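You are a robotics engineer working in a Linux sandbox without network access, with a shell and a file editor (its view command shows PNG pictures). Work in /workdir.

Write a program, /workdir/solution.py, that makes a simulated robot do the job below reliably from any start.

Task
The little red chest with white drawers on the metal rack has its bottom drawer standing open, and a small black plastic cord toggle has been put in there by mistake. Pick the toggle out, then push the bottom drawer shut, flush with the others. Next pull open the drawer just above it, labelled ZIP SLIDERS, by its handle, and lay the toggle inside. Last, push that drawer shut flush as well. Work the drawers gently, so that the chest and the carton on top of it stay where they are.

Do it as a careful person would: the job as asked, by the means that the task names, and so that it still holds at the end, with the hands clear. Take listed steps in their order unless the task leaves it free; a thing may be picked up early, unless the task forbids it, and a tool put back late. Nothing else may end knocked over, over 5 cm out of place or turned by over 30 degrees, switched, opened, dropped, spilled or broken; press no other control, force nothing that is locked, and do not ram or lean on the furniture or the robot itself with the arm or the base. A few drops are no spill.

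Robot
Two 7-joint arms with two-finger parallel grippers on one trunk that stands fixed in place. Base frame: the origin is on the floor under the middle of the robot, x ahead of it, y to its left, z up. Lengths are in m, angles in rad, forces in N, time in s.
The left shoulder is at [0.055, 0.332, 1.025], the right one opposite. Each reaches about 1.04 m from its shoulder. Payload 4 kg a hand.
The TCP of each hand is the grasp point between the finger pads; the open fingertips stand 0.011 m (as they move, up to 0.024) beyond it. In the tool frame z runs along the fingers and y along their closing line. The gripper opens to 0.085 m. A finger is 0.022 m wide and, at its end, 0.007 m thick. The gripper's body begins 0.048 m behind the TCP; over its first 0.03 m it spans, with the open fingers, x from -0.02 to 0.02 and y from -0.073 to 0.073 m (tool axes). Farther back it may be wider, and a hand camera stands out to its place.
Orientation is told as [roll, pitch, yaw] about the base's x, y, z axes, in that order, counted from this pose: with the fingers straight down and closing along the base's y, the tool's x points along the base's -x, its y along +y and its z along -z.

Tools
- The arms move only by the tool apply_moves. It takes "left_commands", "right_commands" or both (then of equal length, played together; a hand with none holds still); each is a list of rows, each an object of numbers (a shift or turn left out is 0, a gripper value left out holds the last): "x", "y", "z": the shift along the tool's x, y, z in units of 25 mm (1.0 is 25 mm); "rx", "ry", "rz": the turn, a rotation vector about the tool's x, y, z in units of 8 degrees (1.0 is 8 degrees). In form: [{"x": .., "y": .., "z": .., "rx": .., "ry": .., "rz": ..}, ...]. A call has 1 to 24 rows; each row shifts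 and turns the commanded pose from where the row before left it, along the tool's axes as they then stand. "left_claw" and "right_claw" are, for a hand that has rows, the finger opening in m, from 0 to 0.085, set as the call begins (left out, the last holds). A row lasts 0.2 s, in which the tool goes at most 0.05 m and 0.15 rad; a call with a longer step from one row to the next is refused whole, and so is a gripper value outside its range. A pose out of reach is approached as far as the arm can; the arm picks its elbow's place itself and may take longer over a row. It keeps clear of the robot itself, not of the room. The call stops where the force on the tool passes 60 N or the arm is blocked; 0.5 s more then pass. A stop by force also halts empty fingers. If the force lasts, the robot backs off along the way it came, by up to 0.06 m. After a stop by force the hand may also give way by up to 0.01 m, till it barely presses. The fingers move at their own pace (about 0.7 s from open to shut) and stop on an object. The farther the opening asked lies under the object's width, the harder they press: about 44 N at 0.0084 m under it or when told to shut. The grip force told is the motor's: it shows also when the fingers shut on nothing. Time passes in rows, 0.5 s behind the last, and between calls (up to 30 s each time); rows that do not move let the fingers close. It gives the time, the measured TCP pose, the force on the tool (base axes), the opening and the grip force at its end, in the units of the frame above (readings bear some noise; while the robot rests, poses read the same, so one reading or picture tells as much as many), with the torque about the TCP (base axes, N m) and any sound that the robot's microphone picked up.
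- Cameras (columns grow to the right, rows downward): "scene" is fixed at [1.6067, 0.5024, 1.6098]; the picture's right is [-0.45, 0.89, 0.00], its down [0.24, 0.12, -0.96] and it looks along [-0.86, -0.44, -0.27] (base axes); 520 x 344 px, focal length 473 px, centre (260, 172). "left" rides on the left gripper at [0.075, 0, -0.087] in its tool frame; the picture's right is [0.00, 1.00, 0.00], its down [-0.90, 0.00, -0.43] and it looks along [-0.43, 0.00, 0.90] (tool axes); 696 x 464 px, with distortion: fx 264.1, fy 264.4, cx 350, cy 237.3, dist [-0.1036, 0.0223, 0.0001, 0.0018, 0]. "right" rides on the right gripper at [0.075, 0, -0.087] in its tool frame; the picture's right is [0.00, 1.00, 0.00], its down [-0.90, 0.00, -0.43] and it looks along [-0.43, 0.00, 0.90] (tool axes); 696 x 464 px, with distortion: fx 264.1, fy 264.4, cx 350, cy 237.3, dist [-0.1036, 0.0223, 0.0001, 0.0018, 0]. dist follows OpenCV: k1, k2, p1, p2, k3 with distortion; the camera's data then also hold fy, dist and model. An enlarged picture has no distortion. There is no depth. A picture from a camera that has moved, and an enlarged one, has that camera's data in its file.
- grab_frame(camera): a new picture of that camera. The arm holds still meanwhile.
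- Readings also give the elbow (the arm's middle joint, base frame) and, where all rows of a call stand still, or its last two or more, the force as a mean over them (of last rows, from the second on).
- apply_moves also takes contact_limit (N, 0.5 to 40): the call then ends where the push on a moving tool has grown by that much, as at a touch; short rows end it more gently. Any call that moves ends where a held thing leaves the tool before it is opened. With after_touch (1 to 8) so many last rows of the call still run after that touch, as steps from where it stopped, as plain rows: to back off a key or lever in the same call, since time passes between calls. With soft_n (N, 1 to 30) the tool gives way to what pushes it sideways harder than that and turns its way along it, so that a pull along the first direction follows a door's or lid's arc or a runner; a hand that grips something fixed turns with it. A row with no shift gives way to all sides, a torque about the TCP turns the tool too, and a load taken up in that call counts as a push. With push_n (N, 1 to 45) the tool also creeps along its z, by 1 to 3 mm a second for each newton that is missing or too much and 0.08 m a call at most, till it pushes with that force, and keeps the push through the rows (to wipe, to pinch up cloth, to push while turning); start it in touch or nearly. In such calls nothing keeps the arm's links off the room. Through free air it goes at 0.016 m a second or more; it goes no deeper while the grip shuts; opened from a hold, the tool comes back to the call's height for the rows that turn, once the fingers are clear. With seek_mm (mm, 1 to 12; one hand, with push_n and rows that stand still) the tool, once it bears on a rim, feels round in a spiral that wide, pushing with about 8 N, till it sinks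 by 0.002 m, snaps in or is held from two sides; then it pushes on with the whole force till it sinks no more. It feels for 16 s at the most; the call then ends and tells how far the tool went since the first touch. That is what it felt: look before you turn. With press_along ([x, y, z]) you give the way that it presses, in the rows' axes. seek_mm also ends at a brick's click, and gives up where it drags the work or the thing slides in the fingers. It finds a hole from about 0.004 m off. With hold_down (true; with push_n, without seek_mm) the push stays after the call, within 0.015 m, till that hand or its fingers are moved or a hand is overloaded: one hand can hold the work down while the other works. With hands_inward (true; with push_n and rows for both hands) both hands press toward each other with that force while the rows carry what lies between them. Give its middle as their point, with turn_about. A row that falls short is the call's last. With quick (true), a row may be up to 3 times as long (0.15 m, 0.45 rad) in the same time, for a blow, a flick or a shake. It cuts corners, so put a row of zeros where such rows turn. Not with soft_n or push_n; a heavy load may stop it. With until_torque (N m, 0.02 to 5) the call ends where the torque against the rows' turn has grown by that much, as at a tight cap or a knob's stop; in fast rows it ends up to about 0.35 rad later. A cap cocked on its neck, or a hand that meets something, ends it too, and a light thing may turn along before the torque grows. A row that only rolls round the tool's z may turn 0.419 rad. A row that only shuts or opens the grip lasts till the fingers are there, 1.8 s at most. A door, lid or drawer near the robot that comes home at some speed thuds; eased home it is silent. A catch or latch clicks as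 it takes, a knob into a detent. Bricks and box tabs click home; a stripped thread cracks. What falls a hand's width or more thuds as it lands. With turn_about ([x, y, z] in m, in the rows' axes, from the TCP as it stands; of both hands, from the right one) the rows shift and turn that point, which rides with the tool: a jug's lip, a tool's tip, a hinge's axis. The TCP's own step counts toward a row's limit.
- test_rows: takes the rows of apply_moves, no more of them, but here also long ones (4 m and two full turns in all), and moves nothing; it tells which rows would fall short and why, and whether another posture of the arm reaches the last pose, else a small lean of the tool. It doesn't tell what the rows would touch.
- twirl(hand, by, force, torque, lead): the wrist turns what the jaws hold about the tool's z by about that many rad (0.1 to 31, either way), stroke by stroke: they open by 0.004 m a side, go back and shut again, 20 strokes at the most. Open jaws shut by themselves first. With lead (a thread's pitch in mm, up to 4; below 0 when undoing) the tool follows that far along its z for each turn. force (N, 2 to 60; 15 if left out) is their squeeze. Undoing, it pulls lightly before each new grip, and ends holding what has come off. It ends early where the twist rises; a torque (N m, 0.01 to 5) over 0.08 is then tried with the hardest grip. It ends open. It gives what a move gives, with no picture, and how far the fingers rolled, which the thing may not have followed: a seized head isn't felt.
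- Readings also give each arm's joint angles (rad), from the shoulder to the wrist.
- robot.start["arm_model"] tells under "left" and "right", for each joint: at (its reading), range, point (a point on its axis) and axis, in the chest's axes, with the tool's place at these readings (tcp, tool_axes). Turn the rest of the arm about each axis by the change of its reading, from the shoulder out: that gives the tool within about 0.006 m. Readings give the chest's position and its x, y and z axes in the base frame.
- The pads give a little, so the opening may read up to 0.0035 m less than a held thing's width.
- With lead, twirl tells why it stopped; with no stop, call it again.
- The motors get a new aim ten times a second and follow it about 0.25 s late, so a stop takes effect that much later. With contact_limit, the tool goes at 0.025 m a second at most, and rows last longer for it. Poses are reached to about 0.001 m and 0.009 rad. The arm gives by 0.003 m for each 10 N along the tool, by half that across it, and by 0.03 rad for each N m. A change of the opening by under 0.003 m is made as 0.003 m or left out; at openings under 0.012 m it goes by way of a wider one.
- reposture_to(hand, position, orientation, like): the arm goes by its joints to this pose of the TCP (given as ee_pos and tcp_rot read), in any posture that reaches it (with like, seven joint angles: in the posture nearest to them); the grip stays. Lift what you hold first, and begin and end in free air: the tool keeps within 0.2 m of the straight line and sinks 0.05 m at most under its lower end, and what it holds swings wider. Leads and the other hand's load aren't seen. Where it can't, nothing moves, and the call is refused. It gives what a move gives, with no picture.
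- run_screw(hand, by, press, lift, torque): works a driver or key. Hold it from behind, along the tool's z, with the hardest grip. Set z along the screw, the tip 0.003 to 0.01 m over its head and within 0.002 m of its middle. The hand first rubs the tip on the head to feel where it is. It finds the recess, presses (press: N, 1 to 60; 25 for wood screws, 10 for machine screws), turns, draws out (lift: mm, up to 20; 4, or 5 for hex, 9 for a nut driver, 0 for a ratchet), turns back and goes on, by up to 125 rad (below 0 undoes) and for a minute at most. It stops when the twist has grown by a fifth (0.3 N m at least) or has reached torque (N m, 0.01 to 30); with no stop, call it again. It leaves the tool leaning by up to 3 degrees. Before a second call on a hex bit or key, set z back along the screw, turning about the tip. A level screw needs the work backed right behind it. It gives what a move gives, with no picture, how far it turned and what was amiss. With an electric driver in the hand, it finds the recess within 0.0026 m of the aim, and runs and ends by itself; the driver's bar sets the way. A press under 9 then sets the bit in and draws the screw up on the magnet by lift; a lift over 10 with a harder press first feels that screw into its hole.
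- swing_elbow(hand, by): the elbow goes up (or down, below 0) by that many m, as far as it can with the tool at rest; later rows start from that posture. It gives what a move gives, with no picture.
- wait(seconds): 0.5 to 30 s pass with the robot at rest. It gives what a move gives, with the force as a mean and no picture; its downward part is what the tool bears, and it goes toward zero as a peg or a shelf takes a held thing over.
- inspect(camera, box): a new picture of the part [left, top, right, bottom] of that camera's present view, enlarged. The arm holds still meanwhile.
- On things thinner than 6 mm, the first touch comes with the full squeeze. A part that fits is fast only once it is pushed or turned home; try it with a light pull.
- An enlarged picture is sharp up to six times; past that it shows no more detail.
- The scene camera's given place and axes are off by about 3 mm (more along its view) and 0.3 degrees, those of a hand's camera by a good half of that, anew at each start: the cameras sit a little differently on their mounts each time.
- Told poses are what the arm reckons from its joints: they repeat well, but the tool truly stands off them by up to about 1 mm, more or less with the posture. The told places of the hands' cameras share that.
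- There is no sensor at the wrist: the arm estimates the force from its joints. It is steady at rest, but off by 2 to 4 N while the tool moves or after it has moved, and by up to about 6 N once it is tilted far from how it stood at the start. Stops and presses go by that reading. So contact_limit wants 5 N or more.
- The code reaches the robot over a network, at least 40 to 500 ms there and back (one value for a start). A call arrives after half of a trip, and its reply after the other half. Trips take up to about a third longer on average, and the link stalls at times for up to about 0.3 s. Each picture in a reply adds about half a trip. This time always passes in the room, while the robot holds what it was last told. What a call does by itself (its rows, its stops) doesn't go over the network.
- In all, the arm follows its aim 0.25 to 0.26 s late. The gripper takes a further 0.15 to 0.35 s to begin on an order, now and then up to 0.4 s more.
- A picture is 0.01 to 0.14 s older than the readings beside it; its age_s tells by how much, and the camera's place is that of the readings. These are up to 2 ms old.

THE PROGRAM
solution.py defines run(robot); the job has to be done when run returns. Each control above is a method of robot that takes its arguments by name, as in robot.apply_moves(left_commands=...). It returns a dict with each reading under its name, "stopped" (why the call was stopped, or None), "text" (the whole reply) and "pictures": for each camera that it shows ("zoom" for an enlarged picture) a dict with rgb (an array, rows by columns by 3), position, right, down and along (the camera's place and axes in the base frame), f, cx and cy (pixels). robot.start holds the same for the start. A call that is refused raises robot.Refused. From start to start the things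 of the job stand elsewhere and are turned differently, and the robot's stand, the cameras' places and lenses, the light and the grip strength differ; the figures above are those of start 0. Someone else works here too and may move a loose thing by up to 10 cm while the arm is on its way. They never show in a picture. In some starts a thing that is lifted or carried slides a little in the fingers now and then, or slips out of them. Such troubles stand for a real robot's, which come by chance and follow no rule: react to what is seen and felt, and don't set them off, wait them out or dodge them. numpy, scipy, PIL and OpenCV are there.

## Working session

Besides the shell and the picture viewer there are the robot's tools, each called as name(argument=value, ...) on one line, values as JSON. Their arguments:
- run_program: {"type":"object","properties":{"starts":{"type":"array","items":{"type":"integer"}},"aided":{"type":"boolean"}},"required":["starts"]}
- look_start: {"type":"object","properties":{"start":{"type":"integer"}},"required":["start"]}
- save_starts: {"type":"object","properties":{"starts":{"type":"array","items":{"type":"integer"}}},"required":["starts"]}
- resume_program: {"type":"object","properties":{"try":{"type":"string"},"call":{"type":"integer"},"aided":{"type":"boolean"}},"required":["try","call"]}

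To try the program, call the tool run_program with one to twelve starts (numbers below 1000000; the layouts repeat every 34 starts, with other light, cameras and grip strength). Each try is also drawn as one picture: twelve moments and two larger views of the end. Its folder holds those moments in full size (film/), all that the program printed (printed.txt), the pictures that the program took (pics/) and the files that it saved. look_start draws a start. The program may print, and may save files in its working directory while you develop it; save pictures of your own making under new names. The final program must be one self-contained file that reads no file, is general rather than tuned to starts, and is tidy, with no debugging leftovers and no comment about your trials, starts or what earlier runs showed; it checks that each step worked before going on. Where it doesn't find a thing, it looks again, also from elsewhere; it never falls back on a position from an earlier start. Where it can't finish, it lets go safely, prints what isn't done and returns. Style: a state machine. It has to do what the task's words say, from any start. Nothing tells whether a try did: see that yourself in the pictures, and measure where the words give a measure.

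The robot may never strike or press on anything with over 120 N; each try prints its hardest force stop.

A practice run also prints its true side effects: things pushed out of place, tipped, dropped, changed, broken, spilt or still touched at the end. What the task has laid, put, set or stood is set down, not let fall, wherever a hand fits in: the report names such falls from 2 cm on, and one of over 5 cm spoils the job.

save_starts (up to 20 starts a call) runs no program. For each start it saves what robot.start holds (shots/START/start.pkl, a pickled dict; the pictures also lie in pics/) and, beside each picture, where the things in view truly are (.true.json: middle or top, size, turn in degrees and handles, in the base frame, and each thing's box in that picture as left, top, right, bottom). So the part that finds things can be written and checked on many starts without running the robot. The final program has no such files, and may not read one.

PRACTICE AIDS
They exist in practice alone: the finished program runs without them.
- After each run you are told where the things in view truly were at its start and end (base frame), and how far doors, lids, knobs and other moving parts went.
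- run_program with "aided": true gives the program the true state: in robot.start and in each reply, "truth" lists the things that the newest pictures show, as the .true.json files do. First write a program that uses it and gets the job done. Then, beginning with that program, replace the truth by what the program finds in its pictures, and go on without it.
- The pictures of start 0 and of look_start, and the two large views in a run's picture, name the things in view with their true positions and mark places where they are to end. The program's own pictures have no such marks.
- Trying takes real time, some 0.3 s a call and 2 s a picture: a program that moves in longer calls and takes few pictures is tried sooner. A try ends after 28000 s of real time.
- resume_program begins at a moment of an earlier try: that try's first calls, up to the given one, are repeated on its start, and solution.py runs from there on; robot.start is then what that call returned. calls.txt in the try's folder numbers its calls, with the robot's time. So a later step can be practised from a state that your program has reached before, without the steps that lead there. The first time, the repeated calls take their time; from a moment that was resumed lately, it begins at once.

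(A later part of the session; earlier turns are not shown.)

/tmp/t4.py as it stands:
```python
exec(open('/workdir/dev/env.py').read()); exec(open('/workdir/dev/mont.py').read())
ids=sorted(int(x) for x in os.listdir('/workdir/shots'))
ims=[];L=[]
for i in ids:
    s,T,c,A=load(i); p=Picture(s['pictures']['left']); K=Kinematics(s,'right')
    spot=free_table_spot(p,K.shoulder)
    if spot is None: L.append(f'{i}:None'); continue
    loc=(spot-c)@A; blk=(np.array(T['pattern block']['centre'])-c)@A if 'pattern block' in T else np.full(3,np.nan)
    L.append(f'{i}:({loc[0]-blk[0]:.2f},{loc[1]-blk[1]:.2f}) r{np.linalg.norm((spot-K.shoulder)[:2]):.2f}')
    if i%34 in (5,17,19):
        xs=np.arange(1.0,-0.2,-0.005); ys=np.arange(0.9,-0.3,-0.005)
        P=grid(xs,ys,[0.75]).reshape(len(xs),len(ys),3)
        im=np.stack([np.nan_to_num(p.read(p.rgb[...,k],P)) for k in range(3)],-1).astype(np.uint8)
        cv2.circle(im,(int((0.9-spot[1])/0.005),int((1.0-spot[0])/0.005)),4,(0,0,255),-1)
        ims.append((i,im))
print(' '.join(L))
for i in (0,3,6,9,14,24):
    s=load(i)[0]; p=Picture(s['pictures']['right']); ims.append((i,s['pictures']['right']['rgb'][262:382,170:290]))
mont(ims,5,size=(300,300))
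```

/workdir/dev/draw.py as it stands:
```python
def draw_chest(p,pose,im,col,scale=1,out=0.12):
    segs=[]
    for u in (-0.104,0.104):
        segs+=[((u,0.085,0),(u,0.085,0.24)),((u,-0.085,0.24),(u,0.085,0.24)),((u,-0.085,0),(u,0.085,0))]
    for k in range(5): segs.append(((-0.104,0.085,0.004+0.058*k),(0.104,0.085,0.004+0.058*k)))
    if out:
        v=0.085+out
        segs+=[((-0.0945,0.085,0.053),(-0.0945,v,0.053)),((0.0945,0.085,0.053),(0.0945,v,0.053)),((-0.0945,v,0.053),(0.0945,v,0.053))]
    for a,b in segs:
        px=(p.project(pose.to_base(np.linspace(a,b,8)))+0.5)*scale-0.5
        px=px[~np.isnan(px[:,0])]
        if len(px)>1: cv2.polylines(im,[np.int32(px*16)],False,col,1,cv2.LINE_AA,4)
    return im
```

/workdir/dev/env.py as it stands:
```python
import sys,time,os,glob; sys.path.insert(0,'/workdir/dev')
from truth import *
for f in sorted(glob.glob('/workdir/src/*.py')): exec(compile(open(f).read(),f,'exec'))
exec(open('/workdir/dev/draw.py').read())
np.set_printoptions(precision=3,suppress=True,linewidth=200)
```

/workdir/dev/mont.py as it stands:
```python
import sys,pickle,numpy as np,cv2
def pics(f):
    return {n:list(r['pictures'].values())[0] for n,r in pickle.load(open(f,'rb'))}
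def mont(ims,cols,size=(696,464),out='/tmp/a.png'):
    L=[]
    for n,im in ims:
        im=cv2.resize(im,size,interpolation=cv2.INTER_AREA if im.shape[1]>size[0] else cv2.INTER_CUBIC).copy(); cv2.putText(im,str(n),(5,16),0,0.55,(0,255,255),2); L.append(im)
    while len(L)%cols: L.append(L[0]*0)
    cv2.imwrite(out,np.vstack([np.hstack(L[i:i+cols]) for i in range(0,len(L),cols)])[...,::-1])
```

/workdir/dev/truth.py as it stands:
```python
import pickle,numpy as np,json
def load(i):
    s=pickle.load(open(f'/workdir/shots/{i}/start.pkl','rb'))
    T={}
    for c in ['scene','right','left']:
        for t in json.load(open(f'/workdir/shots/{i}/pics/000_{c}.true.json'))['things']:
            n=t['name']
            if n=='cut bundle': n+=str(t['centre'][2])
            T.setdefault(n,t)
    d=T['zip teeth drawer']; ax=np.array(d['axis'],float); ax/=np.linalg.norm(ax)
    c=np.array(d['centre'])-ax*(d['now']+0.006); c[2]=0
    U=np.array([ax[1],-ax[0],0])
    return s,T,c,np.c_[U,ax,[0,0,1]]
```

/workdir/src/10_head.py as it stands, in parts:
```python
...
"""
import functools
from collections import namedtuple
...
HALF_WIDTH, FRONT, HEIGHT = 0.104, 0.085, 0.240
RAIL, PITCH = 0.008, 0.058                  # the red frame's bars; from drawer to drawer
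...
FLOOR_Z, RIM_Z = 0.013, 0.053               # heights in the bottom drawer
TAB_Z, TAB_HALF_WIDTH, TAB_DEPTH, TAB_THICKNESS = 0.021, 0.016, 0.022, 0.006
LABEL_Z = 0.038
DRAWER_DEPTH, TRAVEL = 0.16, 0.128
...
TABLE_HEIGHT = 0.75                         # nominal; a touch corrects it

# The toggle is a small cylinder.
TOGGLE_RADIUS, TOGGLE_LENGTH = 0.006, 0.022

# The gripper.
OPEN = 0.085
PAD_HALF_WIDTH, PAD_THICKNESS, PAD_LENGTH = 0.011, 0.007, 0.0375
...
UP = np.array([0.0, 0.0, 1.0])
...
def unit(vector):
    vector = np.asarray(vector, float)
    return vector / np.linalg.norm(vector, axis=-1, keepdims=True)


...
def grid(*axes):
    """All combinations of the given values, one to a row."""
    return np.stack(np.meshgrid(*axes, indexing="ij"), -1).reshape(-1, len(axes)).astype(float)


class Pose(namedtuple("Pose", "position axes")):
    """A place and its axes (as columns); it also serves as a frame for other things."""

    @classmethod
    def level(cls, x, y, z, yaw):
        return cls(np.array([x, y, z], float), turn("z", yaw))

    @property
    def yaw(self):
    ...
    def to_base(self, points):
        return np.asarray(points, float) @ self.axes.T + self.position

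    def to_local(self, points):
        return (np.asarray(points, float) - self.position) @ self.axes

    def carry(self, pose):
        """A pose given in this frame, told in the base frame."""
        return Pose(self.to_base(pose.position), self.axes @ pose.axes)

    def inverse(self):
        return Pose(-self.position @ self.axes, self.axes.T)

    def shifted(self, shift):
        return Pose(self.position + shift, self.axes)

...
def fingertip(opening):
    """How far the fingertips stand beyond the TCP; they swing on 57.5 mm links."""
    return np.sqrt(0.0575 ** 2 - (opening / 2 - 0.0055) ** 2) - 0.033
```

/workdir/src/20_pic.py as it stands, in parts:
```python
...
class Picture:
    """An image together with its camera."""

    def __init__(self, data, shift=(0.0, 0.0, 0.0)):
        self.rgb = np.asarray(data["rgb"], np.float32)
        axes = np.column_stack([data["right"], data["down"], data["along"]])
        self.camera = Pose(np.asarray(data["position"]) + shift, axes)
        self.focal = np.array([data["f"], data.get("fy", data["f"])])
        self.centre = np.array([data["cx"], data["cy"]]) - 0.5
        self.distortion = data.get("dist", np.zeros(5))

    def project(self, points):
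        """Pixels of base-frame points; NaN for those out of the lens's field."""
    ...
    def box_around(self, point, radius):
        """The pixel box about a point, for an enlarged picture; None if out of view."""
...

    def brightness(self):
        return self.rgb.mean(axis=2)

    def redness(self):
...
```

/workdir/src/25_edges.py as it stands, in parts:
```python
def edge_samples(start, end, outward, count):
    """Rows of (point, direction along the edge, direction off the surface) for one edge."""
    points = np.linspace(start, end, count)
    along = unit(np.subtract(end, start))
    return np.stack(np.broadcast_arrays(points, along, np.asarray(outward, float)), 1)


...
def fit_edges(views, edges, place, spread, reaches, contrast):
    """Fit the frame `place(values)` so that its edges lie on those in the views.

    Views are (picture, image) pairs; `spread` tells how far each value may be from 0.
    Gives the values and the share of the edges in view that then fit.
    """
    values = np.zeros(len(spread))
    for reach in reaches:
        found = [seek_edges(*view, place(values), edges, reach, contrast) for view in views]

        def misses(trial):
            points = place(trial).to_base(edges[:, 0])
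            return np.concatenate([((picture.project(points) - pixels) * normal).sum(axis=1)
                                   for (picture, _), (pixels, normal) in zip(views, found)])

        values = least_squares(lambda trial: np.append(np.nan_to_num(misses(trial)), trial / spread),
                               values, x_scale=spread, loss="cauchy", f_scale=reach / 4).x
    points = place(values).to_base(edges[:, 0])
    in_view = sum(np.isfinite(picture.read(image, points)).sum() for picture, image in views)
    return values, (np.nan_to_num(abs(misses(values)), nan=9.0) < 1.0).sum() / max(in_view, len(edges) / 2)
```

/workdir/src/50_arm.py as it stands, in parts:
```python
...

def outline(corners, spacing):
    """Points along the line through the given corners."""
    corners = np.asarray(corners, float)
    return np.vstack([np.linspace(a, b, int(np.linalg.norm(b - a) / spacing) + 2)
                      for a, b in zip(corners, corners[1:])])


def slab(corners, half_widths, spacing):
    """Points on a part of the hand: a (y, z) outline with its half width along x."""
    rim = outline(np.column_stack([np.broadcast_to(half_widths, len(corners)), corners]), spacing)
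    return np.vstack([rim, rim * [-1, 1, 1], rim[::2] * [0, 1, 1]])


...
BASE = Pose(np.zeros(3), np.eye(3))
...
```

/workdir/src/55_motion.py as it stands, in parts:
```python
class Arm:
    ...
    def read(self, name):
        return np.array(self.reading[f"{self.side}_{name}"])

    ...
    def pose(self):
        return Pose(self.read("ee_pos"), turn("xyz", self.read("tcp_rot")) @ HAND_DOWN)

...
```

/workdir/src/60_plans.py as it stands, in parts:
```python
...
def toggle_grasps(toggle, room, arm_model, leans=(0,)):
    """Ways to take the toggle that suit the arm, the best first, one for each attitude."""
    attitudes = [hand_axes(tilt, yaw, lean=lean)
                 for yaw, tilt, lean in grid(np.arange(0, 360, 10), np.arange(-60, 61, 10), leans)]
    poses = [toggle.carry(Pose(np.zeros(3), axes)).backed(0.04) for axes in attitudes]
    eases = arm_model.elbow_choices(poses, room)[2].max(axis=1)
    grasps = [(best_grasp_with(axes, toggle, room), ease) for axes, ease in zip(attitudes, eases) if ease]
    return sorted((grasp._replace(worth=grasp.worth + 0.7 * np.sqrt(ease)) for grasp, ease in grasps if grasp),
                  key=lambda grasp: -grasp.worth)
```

View /tmp/a.png

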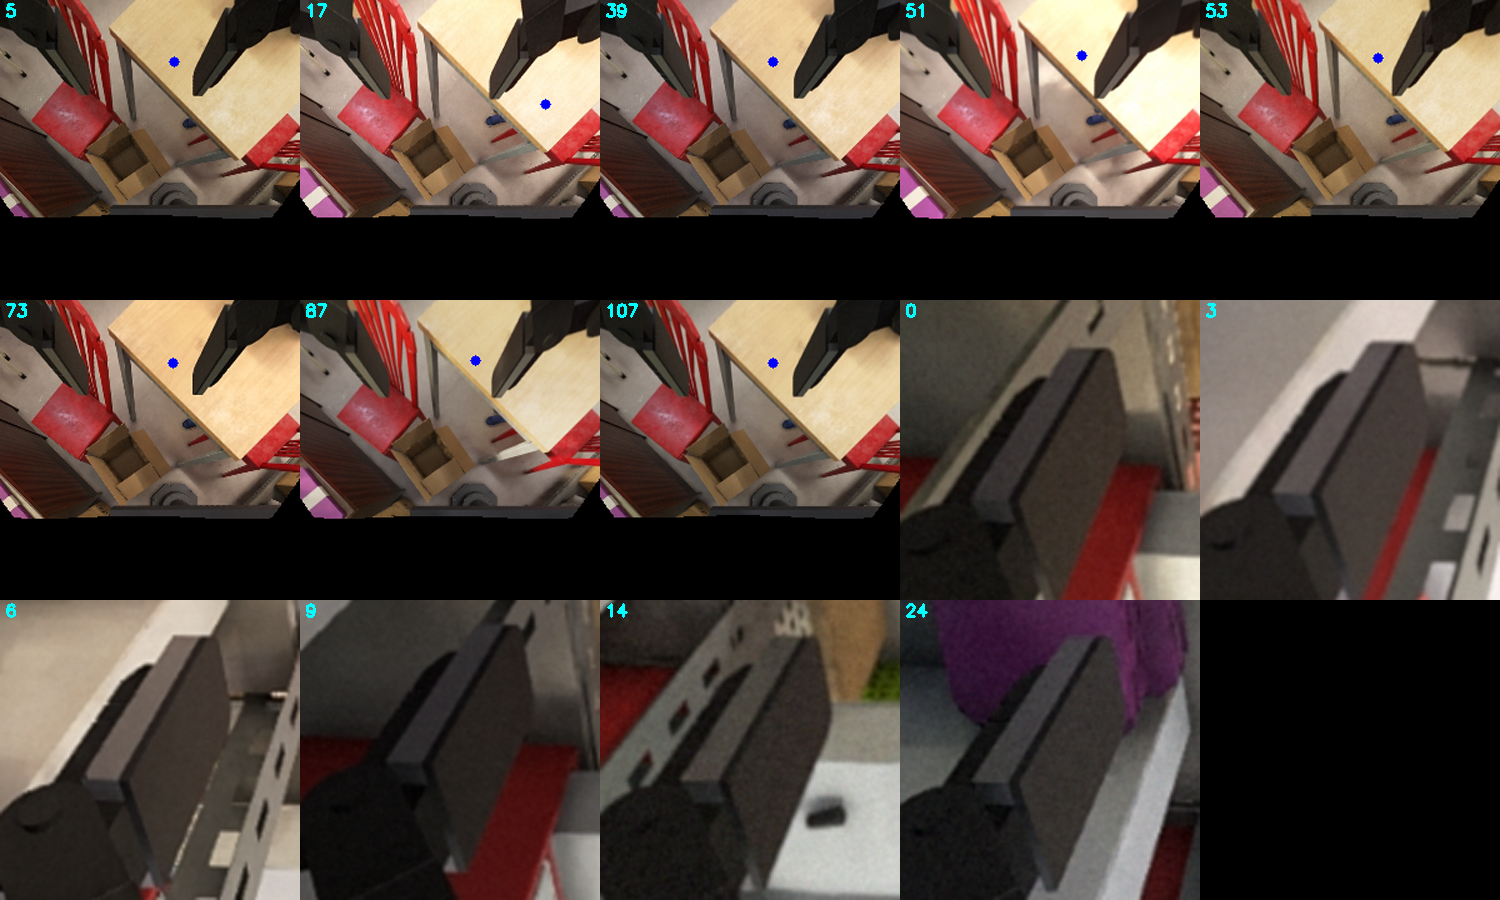

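```bash
cd /workdir && cat > src/45_table.py <<'E'


# ---------------------------------------------------------------- finding the table

def shows_wood(picture, places):
    """Which of the places show as pale, bare wood."""
    red, green, blue = cv2.split(cv2.GaussianBlur(picture.rgb, (0, 0), 1.5))
    bright = np.nanpercentile(picture.read(green, places), 90)
    yellowish = (green > 0.65 * red) & (green - blue > 0.12 * red)
    return picture.read((green > 0.65 * bright) & (yellowish | (green > 240)), places) > 0.5


def free_table_spot(pictures, shoulder):
    """A place on the table, well inside its edges and near the shoulder; or None."""
    cell = 0.005
    span = np.arange(-1.2, 1.2, cell)
    places = grid(shoulder[0] + span, shoulder[1] + span, [TABLE_HEIGHT]).reshape(len(span), -1, 3)
    reach = np.linalg.norm(places[..., :2] - shoulder[:2], axis=2)
    wood = np.any([shows_wood(picture, places) for picture in pictures], axis=0) & (reach < 1.15)
    wood = cv2.morphologyEx(np.uint8(wood), cv2.MORPH_CLOSE, np.ones((3, 3)))
    inside = cell * distance_transform_edt(wood)
    _, patches = cv2.connectedComponents(np.uint8(inside > 0.08))
    cost = reach + 4 * np.maximum(0.135 - inside, 0)
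    cost[patches != patches.flat[inside.argmax()]] = np.inf
    if inside.max() < 0.135 or cost.min() > 0.87:
        return None
    return places.reshape(-1, 3)[cost.argmin()]
E
sed -i 's/free_table_spot(p,K.shoulder)/free_table_spot([p,Picture(s["pictures"]["right"])],K.shoulder)/' /tmp/t4.py
sed -i 's/    if i%34 in (5,17,19):/    if i%34 in (5,17,19): L[-1]+=str(spot[:2].round(2))\n    if i%34 in (5,17,19):/' /tmp/t4.py; python /tmp/t4.py
```

```text
0:(0.17,0.89) r0.75 1:(0.16,0.89) r0.74 2:(0.10,0.89) r0.75 3:(0.16,0.89) r0.74 4:(0.16,0.89) r0.72 5:(nan,nan) r0.56[ 0.55 -0.06] 6:(0.15,0.90) r0.77 7:(0.16,0.89) r0.73 8:(0.16,0.89) r0.81 9:(0.16,0.89) r0.75 10:(0.16,0.90) r0.74 11:(0.16,0.90) r0.74 12:(0.15,0.89) r0.77 13:(0.16,0.89) r0.72 14:(0.15,0.90) r0.75 15:(0.16,0.89) r0.73 16:(0.15,0.89) r0.75 17:(0.17,0.90) r0.58[ 0.59 -0.08] 18:(0.16,0.89) r0.75 19:(nan,nan) r0.58[ 0.58 -0.09] 20:(0.16,0.89) r0.75 21:(0.16,0.89) r0.73 22:(0.15,0.90) r0.78 23:(0.15,0.89) r0.77 24:None 25:(0.15,0.89) r0.75 26:(0.16,0.90) r0.75 27:(0.16,0.89) r0.75 28:(0.16,0.89) r0.74 29:(0.16,0.89) r0.73 30:(0.16,0.89) r0.75 31:(0.15,0.89) r0.77 32:(0.16,0.89) r0.75 33:(0.16,0.89) r0.73 37:(0.16,0.89) r0.75 39:(nan,nan) r0.56[ 0.55 -0.05] 40:(0.13,0.87) r0.74 42:(0.13,0.88) r0.78 44:(0.16,0.90) r0.74 45:(0.16,0.89) r0.74 47:(0.15,0.89) r0.72 50:(0.17,0.90) r0.75 51:(nan,nan) r0.58[ 0.58 -0.09] 53:(nan,nan) r0.57[ 0.58 -0.09] 59:(0.15,0.89) r0.75 60:(0.16,0.89) r0.75 62:(0.16,0.89) r0.74 63:(0.16,0.89) r0.73 73:(nan,nan) r0.56[ 0.55 -0.06] 79:(0.16,0.90) r0.75 85:(0.17,0.90) r0.58[ 0.58 -0.09] 87:(nan,nan) r0.57[ 0.57 -0.07] 94:(0.16,0.90) r0.75 107:(nan,nan) r0.56[ 0.54 -0.06]
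```

```bash
cd /workdir && python - <<'E'
s=open('/workdir/src/45_table.py').read()
a=s.index('def shows_wood'); b=s.index('def free_table_spot')
s=s[:a]+'''def shows_wood(picture, places):
    """Which of the places show as pale, bare wood."""
    red, green, blue = cv2.split(cv2.GaussianBlur(picture.rgb, (0, 0), 1.5) + 1)
    level = picture.read(green, places)
    bright = 0.65 * np.nanpercentile(level, 90)
    yellow = (green - blue) / red
    usual = np.median(picture.read(yellow, places)[level > bright])
    even = np.hypot(*np.gradient(np.log(green))) < 0.03
    wood = even & (green > bright) & (green > 0.65 * red) & ((yellow > 0.5 * usual) | (green > 240))
    return picture.read(wood, places) > 0.5


'''+s[b:]
s=s.replace("    wood = cv2.morphologyEx(np.uint8(wood), cv2.MORPH_CLOSE, np.ones((3, 3)))\n","")
open('/workdir/src/45_table.py','w').write(s)
E
python /tmp/t4.py; sed 's/,Picture(s\["pictures"\]\["right"\])//' /tmp/t4.py > /tmp/t5.py; python /tmp/t5.py
```

```text
0:(0.17,0.90) r0.76 1:(0.17,0.89) r0.76 2:(0.17,0.90) r0.79 3:(0.17,0.90) r0.76 4:(0.17,0.90) r0.73 5:None 6:(0.16,0.91) r0.79 7:(0.17,0.90) r0.74 8:(0.17,0.90) r0.82 9:(0.16,0.90) r0.76 10:(0.17,0.90) r0.75 11:(0.17,0.90) r0.75 12:(0.17,0.90) r0.79 13:(0.17,0.90) r0.73 14:(0.16,0.90) r0.76 15:(0.17,0.90) r0.75 16:(0.17,0.90) r0.77 17:(0.17,0.90) r0.58[ 0.59 -0.09] 18:(0.16,0.90) r0.76 19:(nan,nan) r0.58[ 0.59 -0.1 ] 20:(0.17,0.90) r0.76 21:(0.17,0.90) r0.74 22:(0.16,0.90) r0.79 23:(0.17,0.89) r0.79 24:(0.17,0.90) r0.82 25:(0.17,0.90) r0.76 26:(0.17,0.91) r0.76 27:(0.17,0.90) r0.76 28:(0.17,0.90) r0.75 29:(0.17,0.90) r0.74 30:(0.17,0.90) r0.76 31:(0.16,0.90) r0.79 32:(0.17,0.90) r0.76 33:(0.16,0.90) r0.73 37:(0.17,0.90) r0.76 39:None 40:(0.13,0.89) r0.76 42:(0.17,0.90) r0.82 44:(0.17,0.90) r0.75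 45:(0.17,0.90) r0.75 47:(0.17,0.90) r0.73 50:(0.17,0.91) r0.77 51:(nan,nan) r0.58[ 0.58 -0.1 ] 53:(nan,nan) r0.58[ 0.59 -0.09] 59:(0.16,0.90) r0.76 60:(0.16,0.90) r0.76 62:(0.17,0.90) r0.75 63:(0.17,0.90) r0.73 73:None 79:(0.17,0.91) r0.76 85:(0.17,0.90) r0.59[ 0.59 -0.09] 87:(nan,nan) r0.57[ 0.57 -0.07] 94:(0.16,0.90) r0.76 107:None
0:(0.17,0.90) r0.76 1:(0.17,0.89) r0.76 2:(0.18,0.90) r0.80 3:(0.17,0.90) r0.76 4:(0.17,0.90) r0.73 5:None 6:(0.17,0.91) r0.79 7:(0.17,0.90) r0.74 8:(0.17,0.90) r0.82 9:(0.16,0.90) r0.76 10:(0.17,0.90) r0.75 11:(0.17,0.90) r0.75 12:(0.17,0.90) r0.79 13:(0.17,0.90) r0.73 14:(0.16,0.90) r0.76 15:(0.17,0.90) r0.75 16:(0.17,0.90) r0.77 17:(0.17,0.90) r0.58[ 0.59 -0.09] 18:(0.16,0.90) r0.76 19:(nan,nan) r0.58[ 0.59 -0.1 ] 20:(0.17,0.90) r0.76 21:(0.17,0.90) r0.74 22:(0.16,0.90) r0.79 23:(0.17,0.89) r0.79 24:None 25:(0.17,0.90) r0.76 26:(0.17,0.91) r0.76 27:(0.17,0.90) r0.76 28:(0.17,0.90) r0.75 29:(0.17,0.90) r0.74 30:(0.17,0.90) r0.76 31:(0.16,0.90) r0.79 32:(0.17,0.90) r0.76 33:(0.17,0.90) r0.74 37:(0.17,0.90) r0.76 39:None 40:(0.17,0.90) r0.79 42:(0.17,0.90) r0.82 44:(0.17,0.90) r0.75 45:(0.17,0.90) r0.75 47:(0.17,0.90) r0.73 50:(0.17,0.91) r0.77 51:(nan,nan) r0.58[ 0.59 -0.1 ] 53:(nan,nan) r0.59[ 0.6 -0.1] 59:(0.16,0.90) r0.76 60:(0.16,0.90) r0.76 62:(0.17,0.90) r0.75 63:(0.17,0.90) r0.73 73:None 79:(0.17,0.91) r0.76 85:None 87:None 94:(0.16,0.90) r0.76 107:None
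```

```bash
cd /workdir && python - <<'E'
s=open('/workdir/src/20_pic.py').read()
s=s.replace('''    def __init__(self, data, shift=(0.0, 0.0, 0.0)):
        self.rgb = np.asarray(data["rgb"], np.float32)
        axes = np.column_stack([data["right"], data["down"], data["along"]])
        self.camera = Pose(np.asarray(data["position"]) + shift, axes)
''','''    def __init__(self, data):
        self.rgb = np.asarray(data["rgb"], np.float32)
        self.camera = Pose(np.array(data["position"]),
                           np.column_stack([data["right"], data["down"], data["along"]]))
''')
s=s.replace('''    def brightness(self):
        return self.rgb.mean(axis=2)
''','''    def darkness(self):
        """On a log scale, so that contrasts are alike in light and in shadow."""
        return -np.log(cv2.GaussianBlur(self.rgb.max(axis=2), (0, 0), 0.6) + 12)
''')
open('/workdir/src/20_pic.py','w').write(s)
s=open('/workdir/src/25_edges.py').read()
s=s.replace("    return values, (np.nan_to_num(abs(misses(values)), nan=9.0) < 1.0).sum() / max(in_view, len(edges) / 2)",
"    fitting = np.nan_to_num(abs(misses(values)), nan=np.inf) < reaches[-1] / 2.5\n    return values, fitting.sum() / max(in_view, len(edges) / 2)")
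open('/workdir/src/25_edges.py','w').write(s)
s=open('/workdir/src/50_arm.py').read()
a=s.index('def outline('); b=s.index('def slab(')
o=s[a:b]; s=s[:a]+s[b:]
open('/workdir/src/50_arm.py','w').write(s)
h=open('/workdir/src/10_head.py').read()
h=h.replace("class Pose(",o+"class Pose(")
open('/workdir/src/10_head.py','w').write(h)
E
cat > src/35_measure.py <<'E'


def chest_edges():
    """The edges of the red frame round the drawers."""
    inner = HALF_WIDTH - RAIL
    edges = []
    for base in PITCH * np.arange(4):
        for side in (-1, 1):
            edges += [
                edge_samples((side * inner, FRONT, base + 0.016), (side * inner, FRONT, base + 0.048),
                             (-side, 0, 0), 8),
                edge_samples((side * 0.035, FRONT, base + PITCH), (side * 0.088, FRONT, base + PITCH),
                             -UP, 7),
                edge_samples((side * 0.035, FRONT, base + RAIL + 0.0005),
                             (side * 0.088, FRONT, base + RAIL + 0.0005), UP, 7)]
    return np.vstack(edges)


def fit_chest(pictures, guess, doubt):
    """The chest's pose from the edges of its frame, and the share of them that fit.

    `doubt` is how far off the guess may be.
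    """
    edges = chest_edges()
    views = []
    for picture in pictures:
        red, green, blue = cv2.split(picture.rgb)
        excess = cv2.GaussianBlur(np.maximum(red - np.maximum(green, blue), 0), (0, 0), 0.6)
        views.append((picture, excess / max(np.percentile(excess, 99), 30)))
    scale = max(picture.focal[0] / np.linalg.norm(picture.camera.position - guess.position)
                for picture in pictures)

    def place(values):
        return guess.carry(Pose.level(*values))

    reaches = np.maximum(scale * doubt * np.array([1, 0.6, 0.3, 0.15]), 2.5).round()
    values, share = fit_edges(views, edges, place, doubt * np.array([2, 2, 1, 20]), reaches, 0.12)
    return place(values), share


def lettering(picture, darkness, chest, level, outs):
    """Square-on views (out, z, u) of a drawer's label, were the drawer that far out."""
    heights = level * PITCH + LABEL_Z + LABEL_ROWS
    points = grid(np.atleast_1d(outs) + FRONT, heights, np.arange(-0.03, 0.03, 0.0005))[:, [2, 0, 1]]
    return picture.read(darkness, chest.to_base(points)).reshape(np.size(outs), len(heights), -1)


def lettering_height(picture, darkness, chest, level, out):
    """How far above its usual place the middle between a label's top and base line shows."""
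    rise = np.gradient(np.exp(-lettering(picture, darkness, chest, level, out)[0]).mean(axis=1))
    lines = []
    for slope in (-rise * (abs(LABEL_ROWS + 0.0045) < 0.003), rise * (abs(LABEL_ROWS - 0.0045) < 0.003)):
        weight = np.maximum(slope - 0.5 * slope.max(), 0) * (abs(LABEL_ROWS - LABEL_ROWS[slope.argmax()]) < 0.001)
        lines.append((weight * LABEL_ROWS).sum() / (weight.sum() + 1e-9))
    return np.mean(lines)


def drawer_out(picture, chest, level):
    """How far a drawer stands out, by its lettering as against the top drawer's; or None."""
    darkness = picture.darkness()
    outs = np.arange(-0.004, TRAVEL + 0.006, 0.001)
    strokes = abs(np.diff(lettering(picture, darkness, chest, level, outs)[..., ::2], axis=2))
    strokes = np.nan_to_num(strokes.reshape(*strokes.shape[:2], -1).mean(axis=2))
    score = (strokes[:, abs(LABEL_ROWS) < 0.004].mean(axis=1)
             - 2 * strokes[:, abs(LABEL_ROWS) > 0.0055].mean(axis=1))
    if score.max() < 0.06:
        return None
    out = outs[score.argmax()]
    usual = lettering_height(picture, darkness, chest, level + 1, 0.0)
    for _ in range(2):
        sight = chest.to_local(picture.camera.position) - (0, FRONT + out, level * PITCH + LABEL_Z)
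        out -= (lettering_height(picture, darkness, chest, level, out) - usual) * sight[1] / sight[2]
    return out if np.isfinite(out) else None
E
cat > src/40_toggle.py <<'E'


# ---------------------------------------------------------------- finding the toggle

def toggle_edges(toggle, picture):
    """The outline that a lying toggle shows to a camera, in the toggle's frame."""
    angles = np.radians(np.arange(0, 360, 15))
    skin = np.vstack([np.column_stack([np.full(len(angles), end * (TOGGLE_LENGTH / 2 - back)),
                                       radius * np.cos(angles), radius * np.sin(angles)])
                      for end in (-1, 1)
                      for back, radius in ((0.0, TOGGLE_RADIUS - 0.0007), (0.0007, TOGGLE_RADIUS))])
    local = picture.camera.to_local(toggle.to_base(skin))
    hull = cv2.convexHull(np.float32(1000 * local[:, :2] / local[:, 2:]), returnPoints=False)[:, 0]
    corners = skin[np.append(hull, hull[0])]
    lengths = np.append(0, np.linalg.norm(np.diff(corners, axis=0), axis=1).cumsum())
    steps = np.linspace(0, lengths[-1], 60, endpoint=False)
    points = np.column_stack([np.interp(steps, lengths, column) for column in corners.T])
    return np.stack([points, unit(np.roll(points, -1, 0) - np.roll(points, 1, 0)), unit(points)], 1)


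def dark_spots(picture, ground, us, vs):
    """The likeliest places of a small dark thing on a level ground, within the given ranges."""
    us, vs = (np.arange(low, high, 0.001) for low, high in (us, vs))
    darkness = picture.darkness()
    size = int(0.035 * picture.focal[0] / np.linalg.norm(
        ground.to_base([us.mean(), vs.mean(), 0]) - picture.camera.position)) | 1
    spots = darkness - cv2.morphologyEx(darkness, cv2.MORPH_OPEN, np.ones((size, size)))
    places = ground.to_base(grid(us, vs, [TOGGLE_RADIUS])).reshape(len(us), len(vs), 3)
    score = cv2.GaussianBlur(np.nan_to_num(picture.read(spots, places)), (0, 0), 3.5)
    peaks = (score == cv2.dilate(score, np.ones((21, 21)))) & (score > 0.4)
    return places[peaks][np.argsort(-score[peaks])]


def fit_toggle(picture, place):
    """The toggle's frame (x along its axis) near a place, or None if it isn't there."""
    darkness = picture.darkness()
    shifts = grid(*[np.arange(-0.006, 0.0061, 0.001)] * 2, [0])
    best, guess = -np.inf, None
    for yaw in np.radians(np.arange(0, 180, 10)):
        frame = Pose.level(*place, yaw)
        rim = toggle_edges(frame, picture)[:, 0]
        inner, outer = (picture.read(darkness, frame.to_base(share * rim) + shifts[:, None])
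                        for share in (0.85, 1.15))
        score = np.nan_to_num(inner - outer).clip(max=1.0).mean(axis=1)
        if score.max() > best:
            best, guess = score.max(), frame.shifted(shifts[score.argmax()])

    def placed(values):
        return guess.carry(Pose.level(values[0], values[1], 0.0, values[2]))

    scale = picture.focal[0] / np.linalg.norm(place - picture.camera.position)
    reaches = np.maximum(scale * np.array([0.002, 0.0012, 0.0012]), 2).round()
    values, share = fit_edges([(picture, darkness)], toggle_edges(guess, picture), placed,
                              np.array([0.004, 0.004, 0.3]), reaches, 0.08)
    return placed(values), best, share
E
cat > src/57_eye.py <<'E'


def finger_edges(opening):
    """The edges of the pads that the hand's camera sees against the room, in the tool frame."""
    tip, half = fingertip(opening), PAD_HALF_WIDTH
    edges = []
    for side in (-1, 1):
        y = side * opening / 2
        edges += [
            edge_samples((-0.008, y, tip), (0.008, y, tip), (0, 0, 1), 10),
            edge_samples((-half, y, tip - 0.004), (-half, y, tip - 0.033), (-1, 0, 0), 14),
            edge_samples((half, y + side * 0.002, tip), (half, y + side * 0.006, tip), (0, 0, 1), 5)]
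    return np.vstack(edges)


class Eye:
    """A hand's camera.  The open fingers in its pictures tell how it sits on its mount."""

    def __init__(self, arm):
        self.arm = arm
        self.shift = np.zeros(3)
        self.finger_images = []
        self.learn(Picture(arm.robot.start["pictures"][arm.side]))

    def learn(self, picture):
        if self.arm.opening < OPEN - 0.0006:
            return
        self.finger_images.append(picture.rgb.mean(axis=2))
        on_hand = copy.copy(picture)
        on_hand.camera = self.arm.pose.inverse().carry(picture.camera)
        view = (on_hand, -np.log(np.mean(self.finger_images, axis=0) + 20))
        values, share = fit_edges([view], finger_edges(self.arm.opening), BASE.shifted,
                                  np.full(3, 0.002), [10, 5, 3, 2], 0.12)
        self.share = share
        if share > 0.6:
            self.shift = -values

    def corrected(self, picture):
        picture.camera = picture.camera.shifted(self.arm.pose.axes @ self.shift)
        return picture

    def look(self):
        picture = Picture(self.arm.robot.grab_frame(camera=self.arm.side)["pictures"][self.arm.side])
        self.learn(picture)
        return self.corrected(picture)

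    def zoom(self, picture, point, radius):
        """An enlarged picture about a point of the present one; that one itself if out of view."""
        box = picture.box_around(point, radius)
        if box is None:
            return picture
        reply = self.arm.robot.inspect(camera=self.arm.side, box=box)
        return self.corrected(Picture(reply["pictures"]["zoom"]))
E
sed -i 's/^import functools/import copy\nimport functools/; s/^LABEL_Z = 0.038/LABEL_Z, LABEL_ROWS = 0.038, np.arange(-0.009, 0.0091, 0.00025)/' src/10_head.py
cat > /tmp/t6.py <<'E'
exec(open('/workdir/dev/env.py').read()); exec(open('/workdir/dev/mont.py').read())
P={k:Picture(v) for k,v in pics('/workdir/runs/004_start0/ex.pkl').items()}
true=Pose.level(0.613,-0.53,1.08,0)
for k in ['a','b','top','c','box']:
    t0=time.time()
    c,sh=fit_chest([P[k]],Pose.level(0.617,-0.534,1.082,0.03),0.008)
    print(k,c.position-true.position,round(np.degrees(c.yaw),2),round(sh,2),'out',drawer_out(P[k],c,0),drawer_out(P[k],c,1),[round(1000*lettering_height(P[k],P[k].darkness(),c,l,0),2) for l in (1,2,3)],round(time.time()-t0,2))
    g=c.shifted(FLOOR_Z*UP); sp=dark_spots(P[k],g,(-0.09,0.09),(0.05,0.2)); 
    for s in sp[:3]:
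        t,b,sh=fit_toggle(P[k],s); print('   ',c.to_local(s),c.to_local(t.position),round(np.degrees(t.yaw),1),round(b,2),round(sh,2))
    if k+'t' in P and len(sp):
        t,b,sh=fit_toggle(P[k+'t'],np.array([*(c.to_base([-0.031,0.143,0])[:2]),sp[0][2]])); print('  zoom',c.to_local(t.position),round(np.degrees(t.yaw),1),round(b,2),round(sh,2))
Q={k:Picture(v) for k,v in pics('/workdir/runs/006_start9/ex.pkl').items()}
print(list(Q))
ims=[]
for k,l,o in (('a',0,0.12),('a',1,0),('a',2,0),('a',3,0),('ah',1,0),('c',0,0.12),('c',1,0),('c',2,0),('c',3,0),('ch',1,0)):
    L=np.exp(-lettering(P[k],P[k].darkness(),c,l,o)[0])[::-1,::-1]
    ims.append((k+str(l),np.dstack([np.nan_to_num(L).clip(0,255).astype(np.uint8)]*3)))
mont(ims,5,size=(300,90))
E
python /tmp/t6.py
```

```text
a [-0.002  0.001  0.   ] 0.03 0.84 out None None [np.float64(1.25), np.float64(1.37), np.float64(2.02)] 0.82
    [0.073 0.058 0.019] [0.078 0.055 0.019] 89.1 0.17 0.43
    [-0.038  0.15   0.019] [-0.031  0.142  0.019] 126.3 0.43 0.48
    [-0.065  0.057  0.019] [-0.073  0.051  0.019] 145.9 0.17 0.35
  zoom [-0.032  0.146  0.019] 140.3 0.68 0.43
b [-0.001  0.002  0.002] 0.17 0.76 out None 0.00042128932783200334 [np.float64(0.16), np.float64(0.68), np.float64(nan)] 0.61
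    [0.082 0.068 0.019] [0.074 0.067 0.019] 0.4 0.27 0.47
    [0.065 0.068 0.019] [0.069 0.067 0.019] -0.5 0.28 0.55
    [-0.035  0.145  0.019] [-0.03   0.145  0.019] 141.3 0.48 0.45
  zoom [-0.032  0.144  0.019] 132.5 0.6 0.45
top [0.    0.001 0.002] 0.22 0.67 out None None [np.float64(-1.02), np.float64(nan), np.float64(nan)] 0.61
    [-0.034  0.145  0.019] [-0.032  0.144  0.019] 133.5 0.63 0.53
    [0.083 0.076 0.019] [0.076 0.075 0.019] 0.5 0.35 0.38
    [-0.081  0.2    0.019] [-0.083  0.208  0.019] 121.6 0.24 0.45
  zoom [-0.032  0.144  0.019] 132.2 0.7 0.57
c [-0.001  0.001 -0.001] 0.35 0.7 out None 0.0003293373876850876 [np.float64(1.72), np.float64(1.85), np.float64(nan)] 0.62
    [0.089 0.05  0.019] [0.096 0.043 0.019] 90.2 0.15 0.2
    [0.043 0.2   0.019] [0.044 0.194 0.019] 46.6 0.44 0.27
    [-0.037  0.15   0.019] [-0.031  0.143  0.019] 131.5 0.56 0.45
  zoom [-0.031  0.146  0.019] 139.8 0.65 0.35
box [-0.002  0.002  0.001] 0.07 0.54 out None None [np.float64(2.57), np.float64(0.11), np.float64(0.59)] 0.7
    [0.082 0.073 0.019] [0.078 0.071 0.019] 0.3 0.32 0.52
    [0.089 0.128 0.019] [0.083 0.135 0.019] 90.1 0.13 0.33
    [-0.09   0.069  0.019] [-0.085  0.071  0.019] 38.9 0.31 0.4
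['side', 'front', 'front0', 'back', 'pre', 'post']
```

View /tmp/a.png

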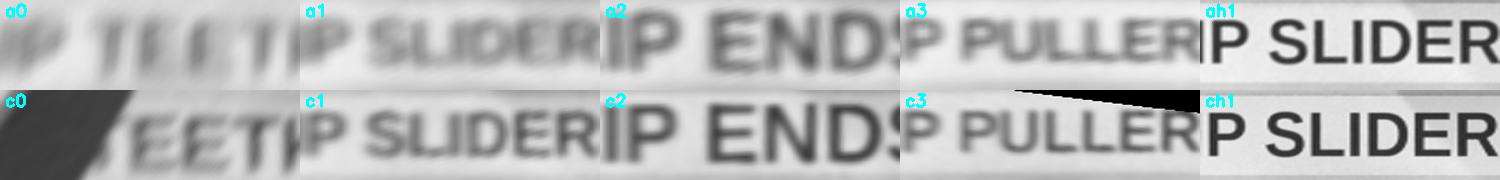

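```bash
cd /workdir && cat > /tmp/t7.py <<'E'
exec(open('/workdir/dev/env.py').read()); exec(open('/workdir/dev/mont.py').read())
P={k:Picture(v) for k,v in pics('/workdir/runs/004_start0/ex.pkl').items()}
ims=[]
for k in ['a','b','top','c']:
    p=P[k+'t']; t,b,sh=fit_toggle(p,np.array([0.581,-0.385,1.100]))
    im=p.rgb.astype(np.uint8).copy(); c=p.project(t.position).astype(int)
    im=cv2.resize((255*(im/255.)**0.7).astype(np.uint8),None,fx=3,fy=3,interpolation=cv2.INTER_CUBIC)
    for x,y in p.project(t.to_base(toggle_edges(t,p)[:,0])): cv2.circle(im,(int(3*x+1),int(3*y+1)),2,(0,255,0),-1)
    ims.append((k,im[3*c[1]-250:3*c[1]+250,3*c[0]-250:3*c[0]+250]))
mont(ims,4,size=(380,380))
print([t for t in json.load(open('/workdir/shots/0/pics/000_right.true.json'))['things'] if 'toggle' in t['name']])
E
python /tmp/t7.py
```

```text
[{'name': 'cord toggle', 'centre': [0.582, -0.387, 1.099], 'size': [0.012, 0.022, 0.012], 'yaw': -134.0, 'tilt': 0, 'foot_top_z': [1.093, 1.105], 'box': [311, 366, 324, 380]}]
```

View /tmp/a.png

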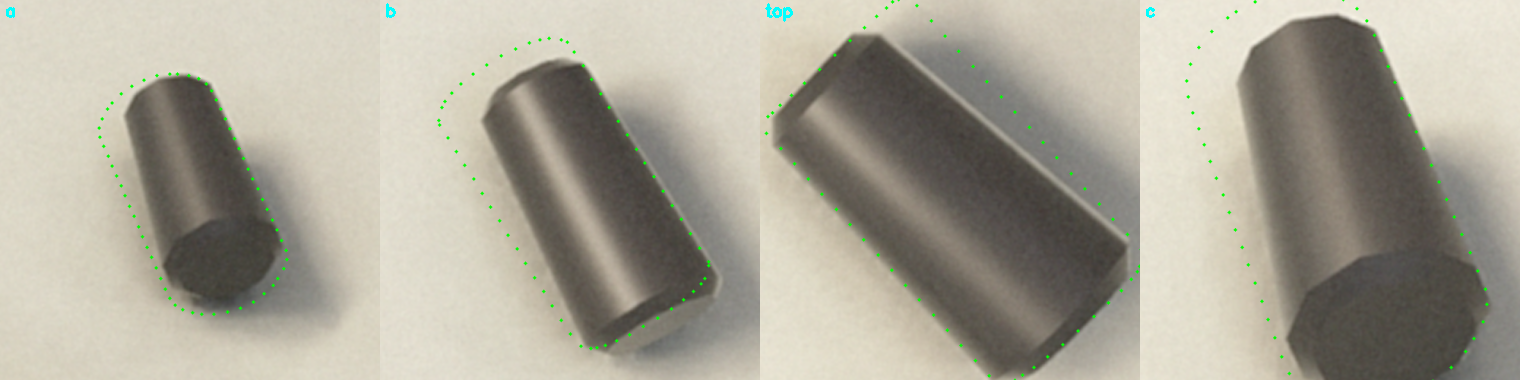

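```bash
cd /workdir && python - <<'E'
s=open('/workdir/src/40_toggle.py').read()
a=s.index('    skin = np.vstack'); b=s.index('    local = picture')
s=s[:a]+'''    skin = np.vstack([np.column_stack([np.full(len(angles), x), r * np.cos(angles), r * np.sin(angles)])
                      for x, r in TOGGLE_PROFILE])
'''+s[b:]
s=s.replace("np.arange(0, 180, 10)","np.arange(0, 360, 10)")
open('/workdir/src/40_toggle.py','w').write(s)
h=open('/workdir/src/10_head.py').read()
h=h.replace("# The toggle is a small cylinder.\nTOGGLE_RADIUS, TOGGLE_LENGTH = 0.006, 0.022\n","# The toggle is a small, slightly tapered barrel.\nTOGGLE_RADIUS, TOGGLE_LENGTH = 0.006, 0.022\nTOGGLE_PROFILE = ((-0.011, 0.005), (-0.01, 0.006), (0.01, 0.0048), (0.011, 0.0038))     # (x, radius)\n")
open('/workdir/src/10_head.py','w').write(h)
E
cat >> /tmp/t7.py <<'E'
for r1 in (0.0057,0.006):
 for r2 in (0.0042,0.0045,0.0048,0.0051):
  for c in (0.0008,0.0012):
    TOGGLE_PROFILE=((-0.011,r1-c),(-0.011+c,r1),(0.011-c,r2),(0.011,r2-c))
    R=[fit_toggle(P[k+'t'],np.array([0.581,-0.385,1.100])) for k in ['a','b','top','c']]
    print(r1,r2,c,np.array([r[1] for r in R]),np.array([r[2] for r in R]),np.degrees([r[0].yaw for r in R]).round(1))
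E
python /tmp/t7.py
```

```text
[{'name': 'cord toggle', 'centre': [0.582, -0.387, 1.099], 'size': [0.012, 0.022, 0.012], 'yaw': -134.0, 'tilt': 0, 'foot_top_z': [1.093, 1.105], 'box': [311, 366, 324, 380]}]
0.0057 0.0042 0.0008 [0.764 0.741 0.837 0.744] [0.9   0.733 0.983 0.883] [-43.9 -43.8 -44.1 -43.9]
0.0057 0.0042 0.0012 [0.758 0.739 0.835 0.742] [0.933 0.833 0.95  0.9  ] [-43.5 -44.1 -43.3 -43.6]
0.0057 0.0045 0.0008 [0.791 0.737 0.862 0.749] [0.817 0.833 0.983 0.783] [-43.9 -44.  -43.9 -43.8]
0.0057 0.0045 0.0012 [0.788 0.738 0.853 0.746] [0.933 0.833 1.    0.917] [-43.8 -44.  -43.8 -43.8]
0.0057 0.0048 0.0008 [0.778 0.731 0.834 0.748] [0.817 0.75  0.967 0.783] [-43.9 -44.  -44.2 -43.9]
0.0057 0.0048 0.0012 [0.779 0.736 0.832 0.743] [0.883 0.833 1.    0.9  ] [-44.  -44.1 -43.9 -44. ]
0.0057 0.0051 0.0008 [0.746 0.706 0.796 0.728] [0.667 0.567 0.8   0.667] [-42.9 -45.5 -45.5 -44.9]
0.0057 0.0051 0.0012 [0.755 0.711 0.796 0.728] [0.667 0.65  0.833 0.7  ] [-43.1 -45.4 -45.2 -44.6]
0.006 0.0042 0.0008 [0.77  0.73  0.841 0.763] [0.833 0.717 0.933 0.833] [-44.5 -44.4 -43.9 -44.2]
0.006 0.0042 0.0012 [0.766 0.726 0.839 0.768] [0.917 0.85  0.983 0.883] [-43.8 -44.3 -43.7 -44.1]
0.006 0.0045 0.0008 [0.788 0.723 0.848 0.766] [0.783 0.683 0.933 0.767] [-44.1 -44.1 -44.  -44.2]
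0.006 0.0045 0.0012 [0.783 0.722 0.844 0.77 ] [0.833 0.833 0.967 0.883] [-44.4 -44.2 -43.9 -44.2]
0.006 0.0048 0.0008 [0.768 0.713 0.818 0.757] [0.8   0.75  0.917 0.783] [-44.3 -44.6 -44.4 -43.6]
0.006 0.0048 0.0012 [0.769 0.715 0.819 0.758] [0.7   0.733 0.967 0.767] [-44.9 -44.8 -44.  -44.6]
0.006 0.0051 0.0008 [0.737 0.687 0.778 0.738] [0.6   0.45  0.633 0.517] [-44.2 -45.2 -45.3 -44.6]
0.006 0.0051 0.0012 [0.742 0.688 0.78  0.738] [0.5   0.483 0.717 0.55 ] [-44.3 -44.5 -44.9 -45.6]
```

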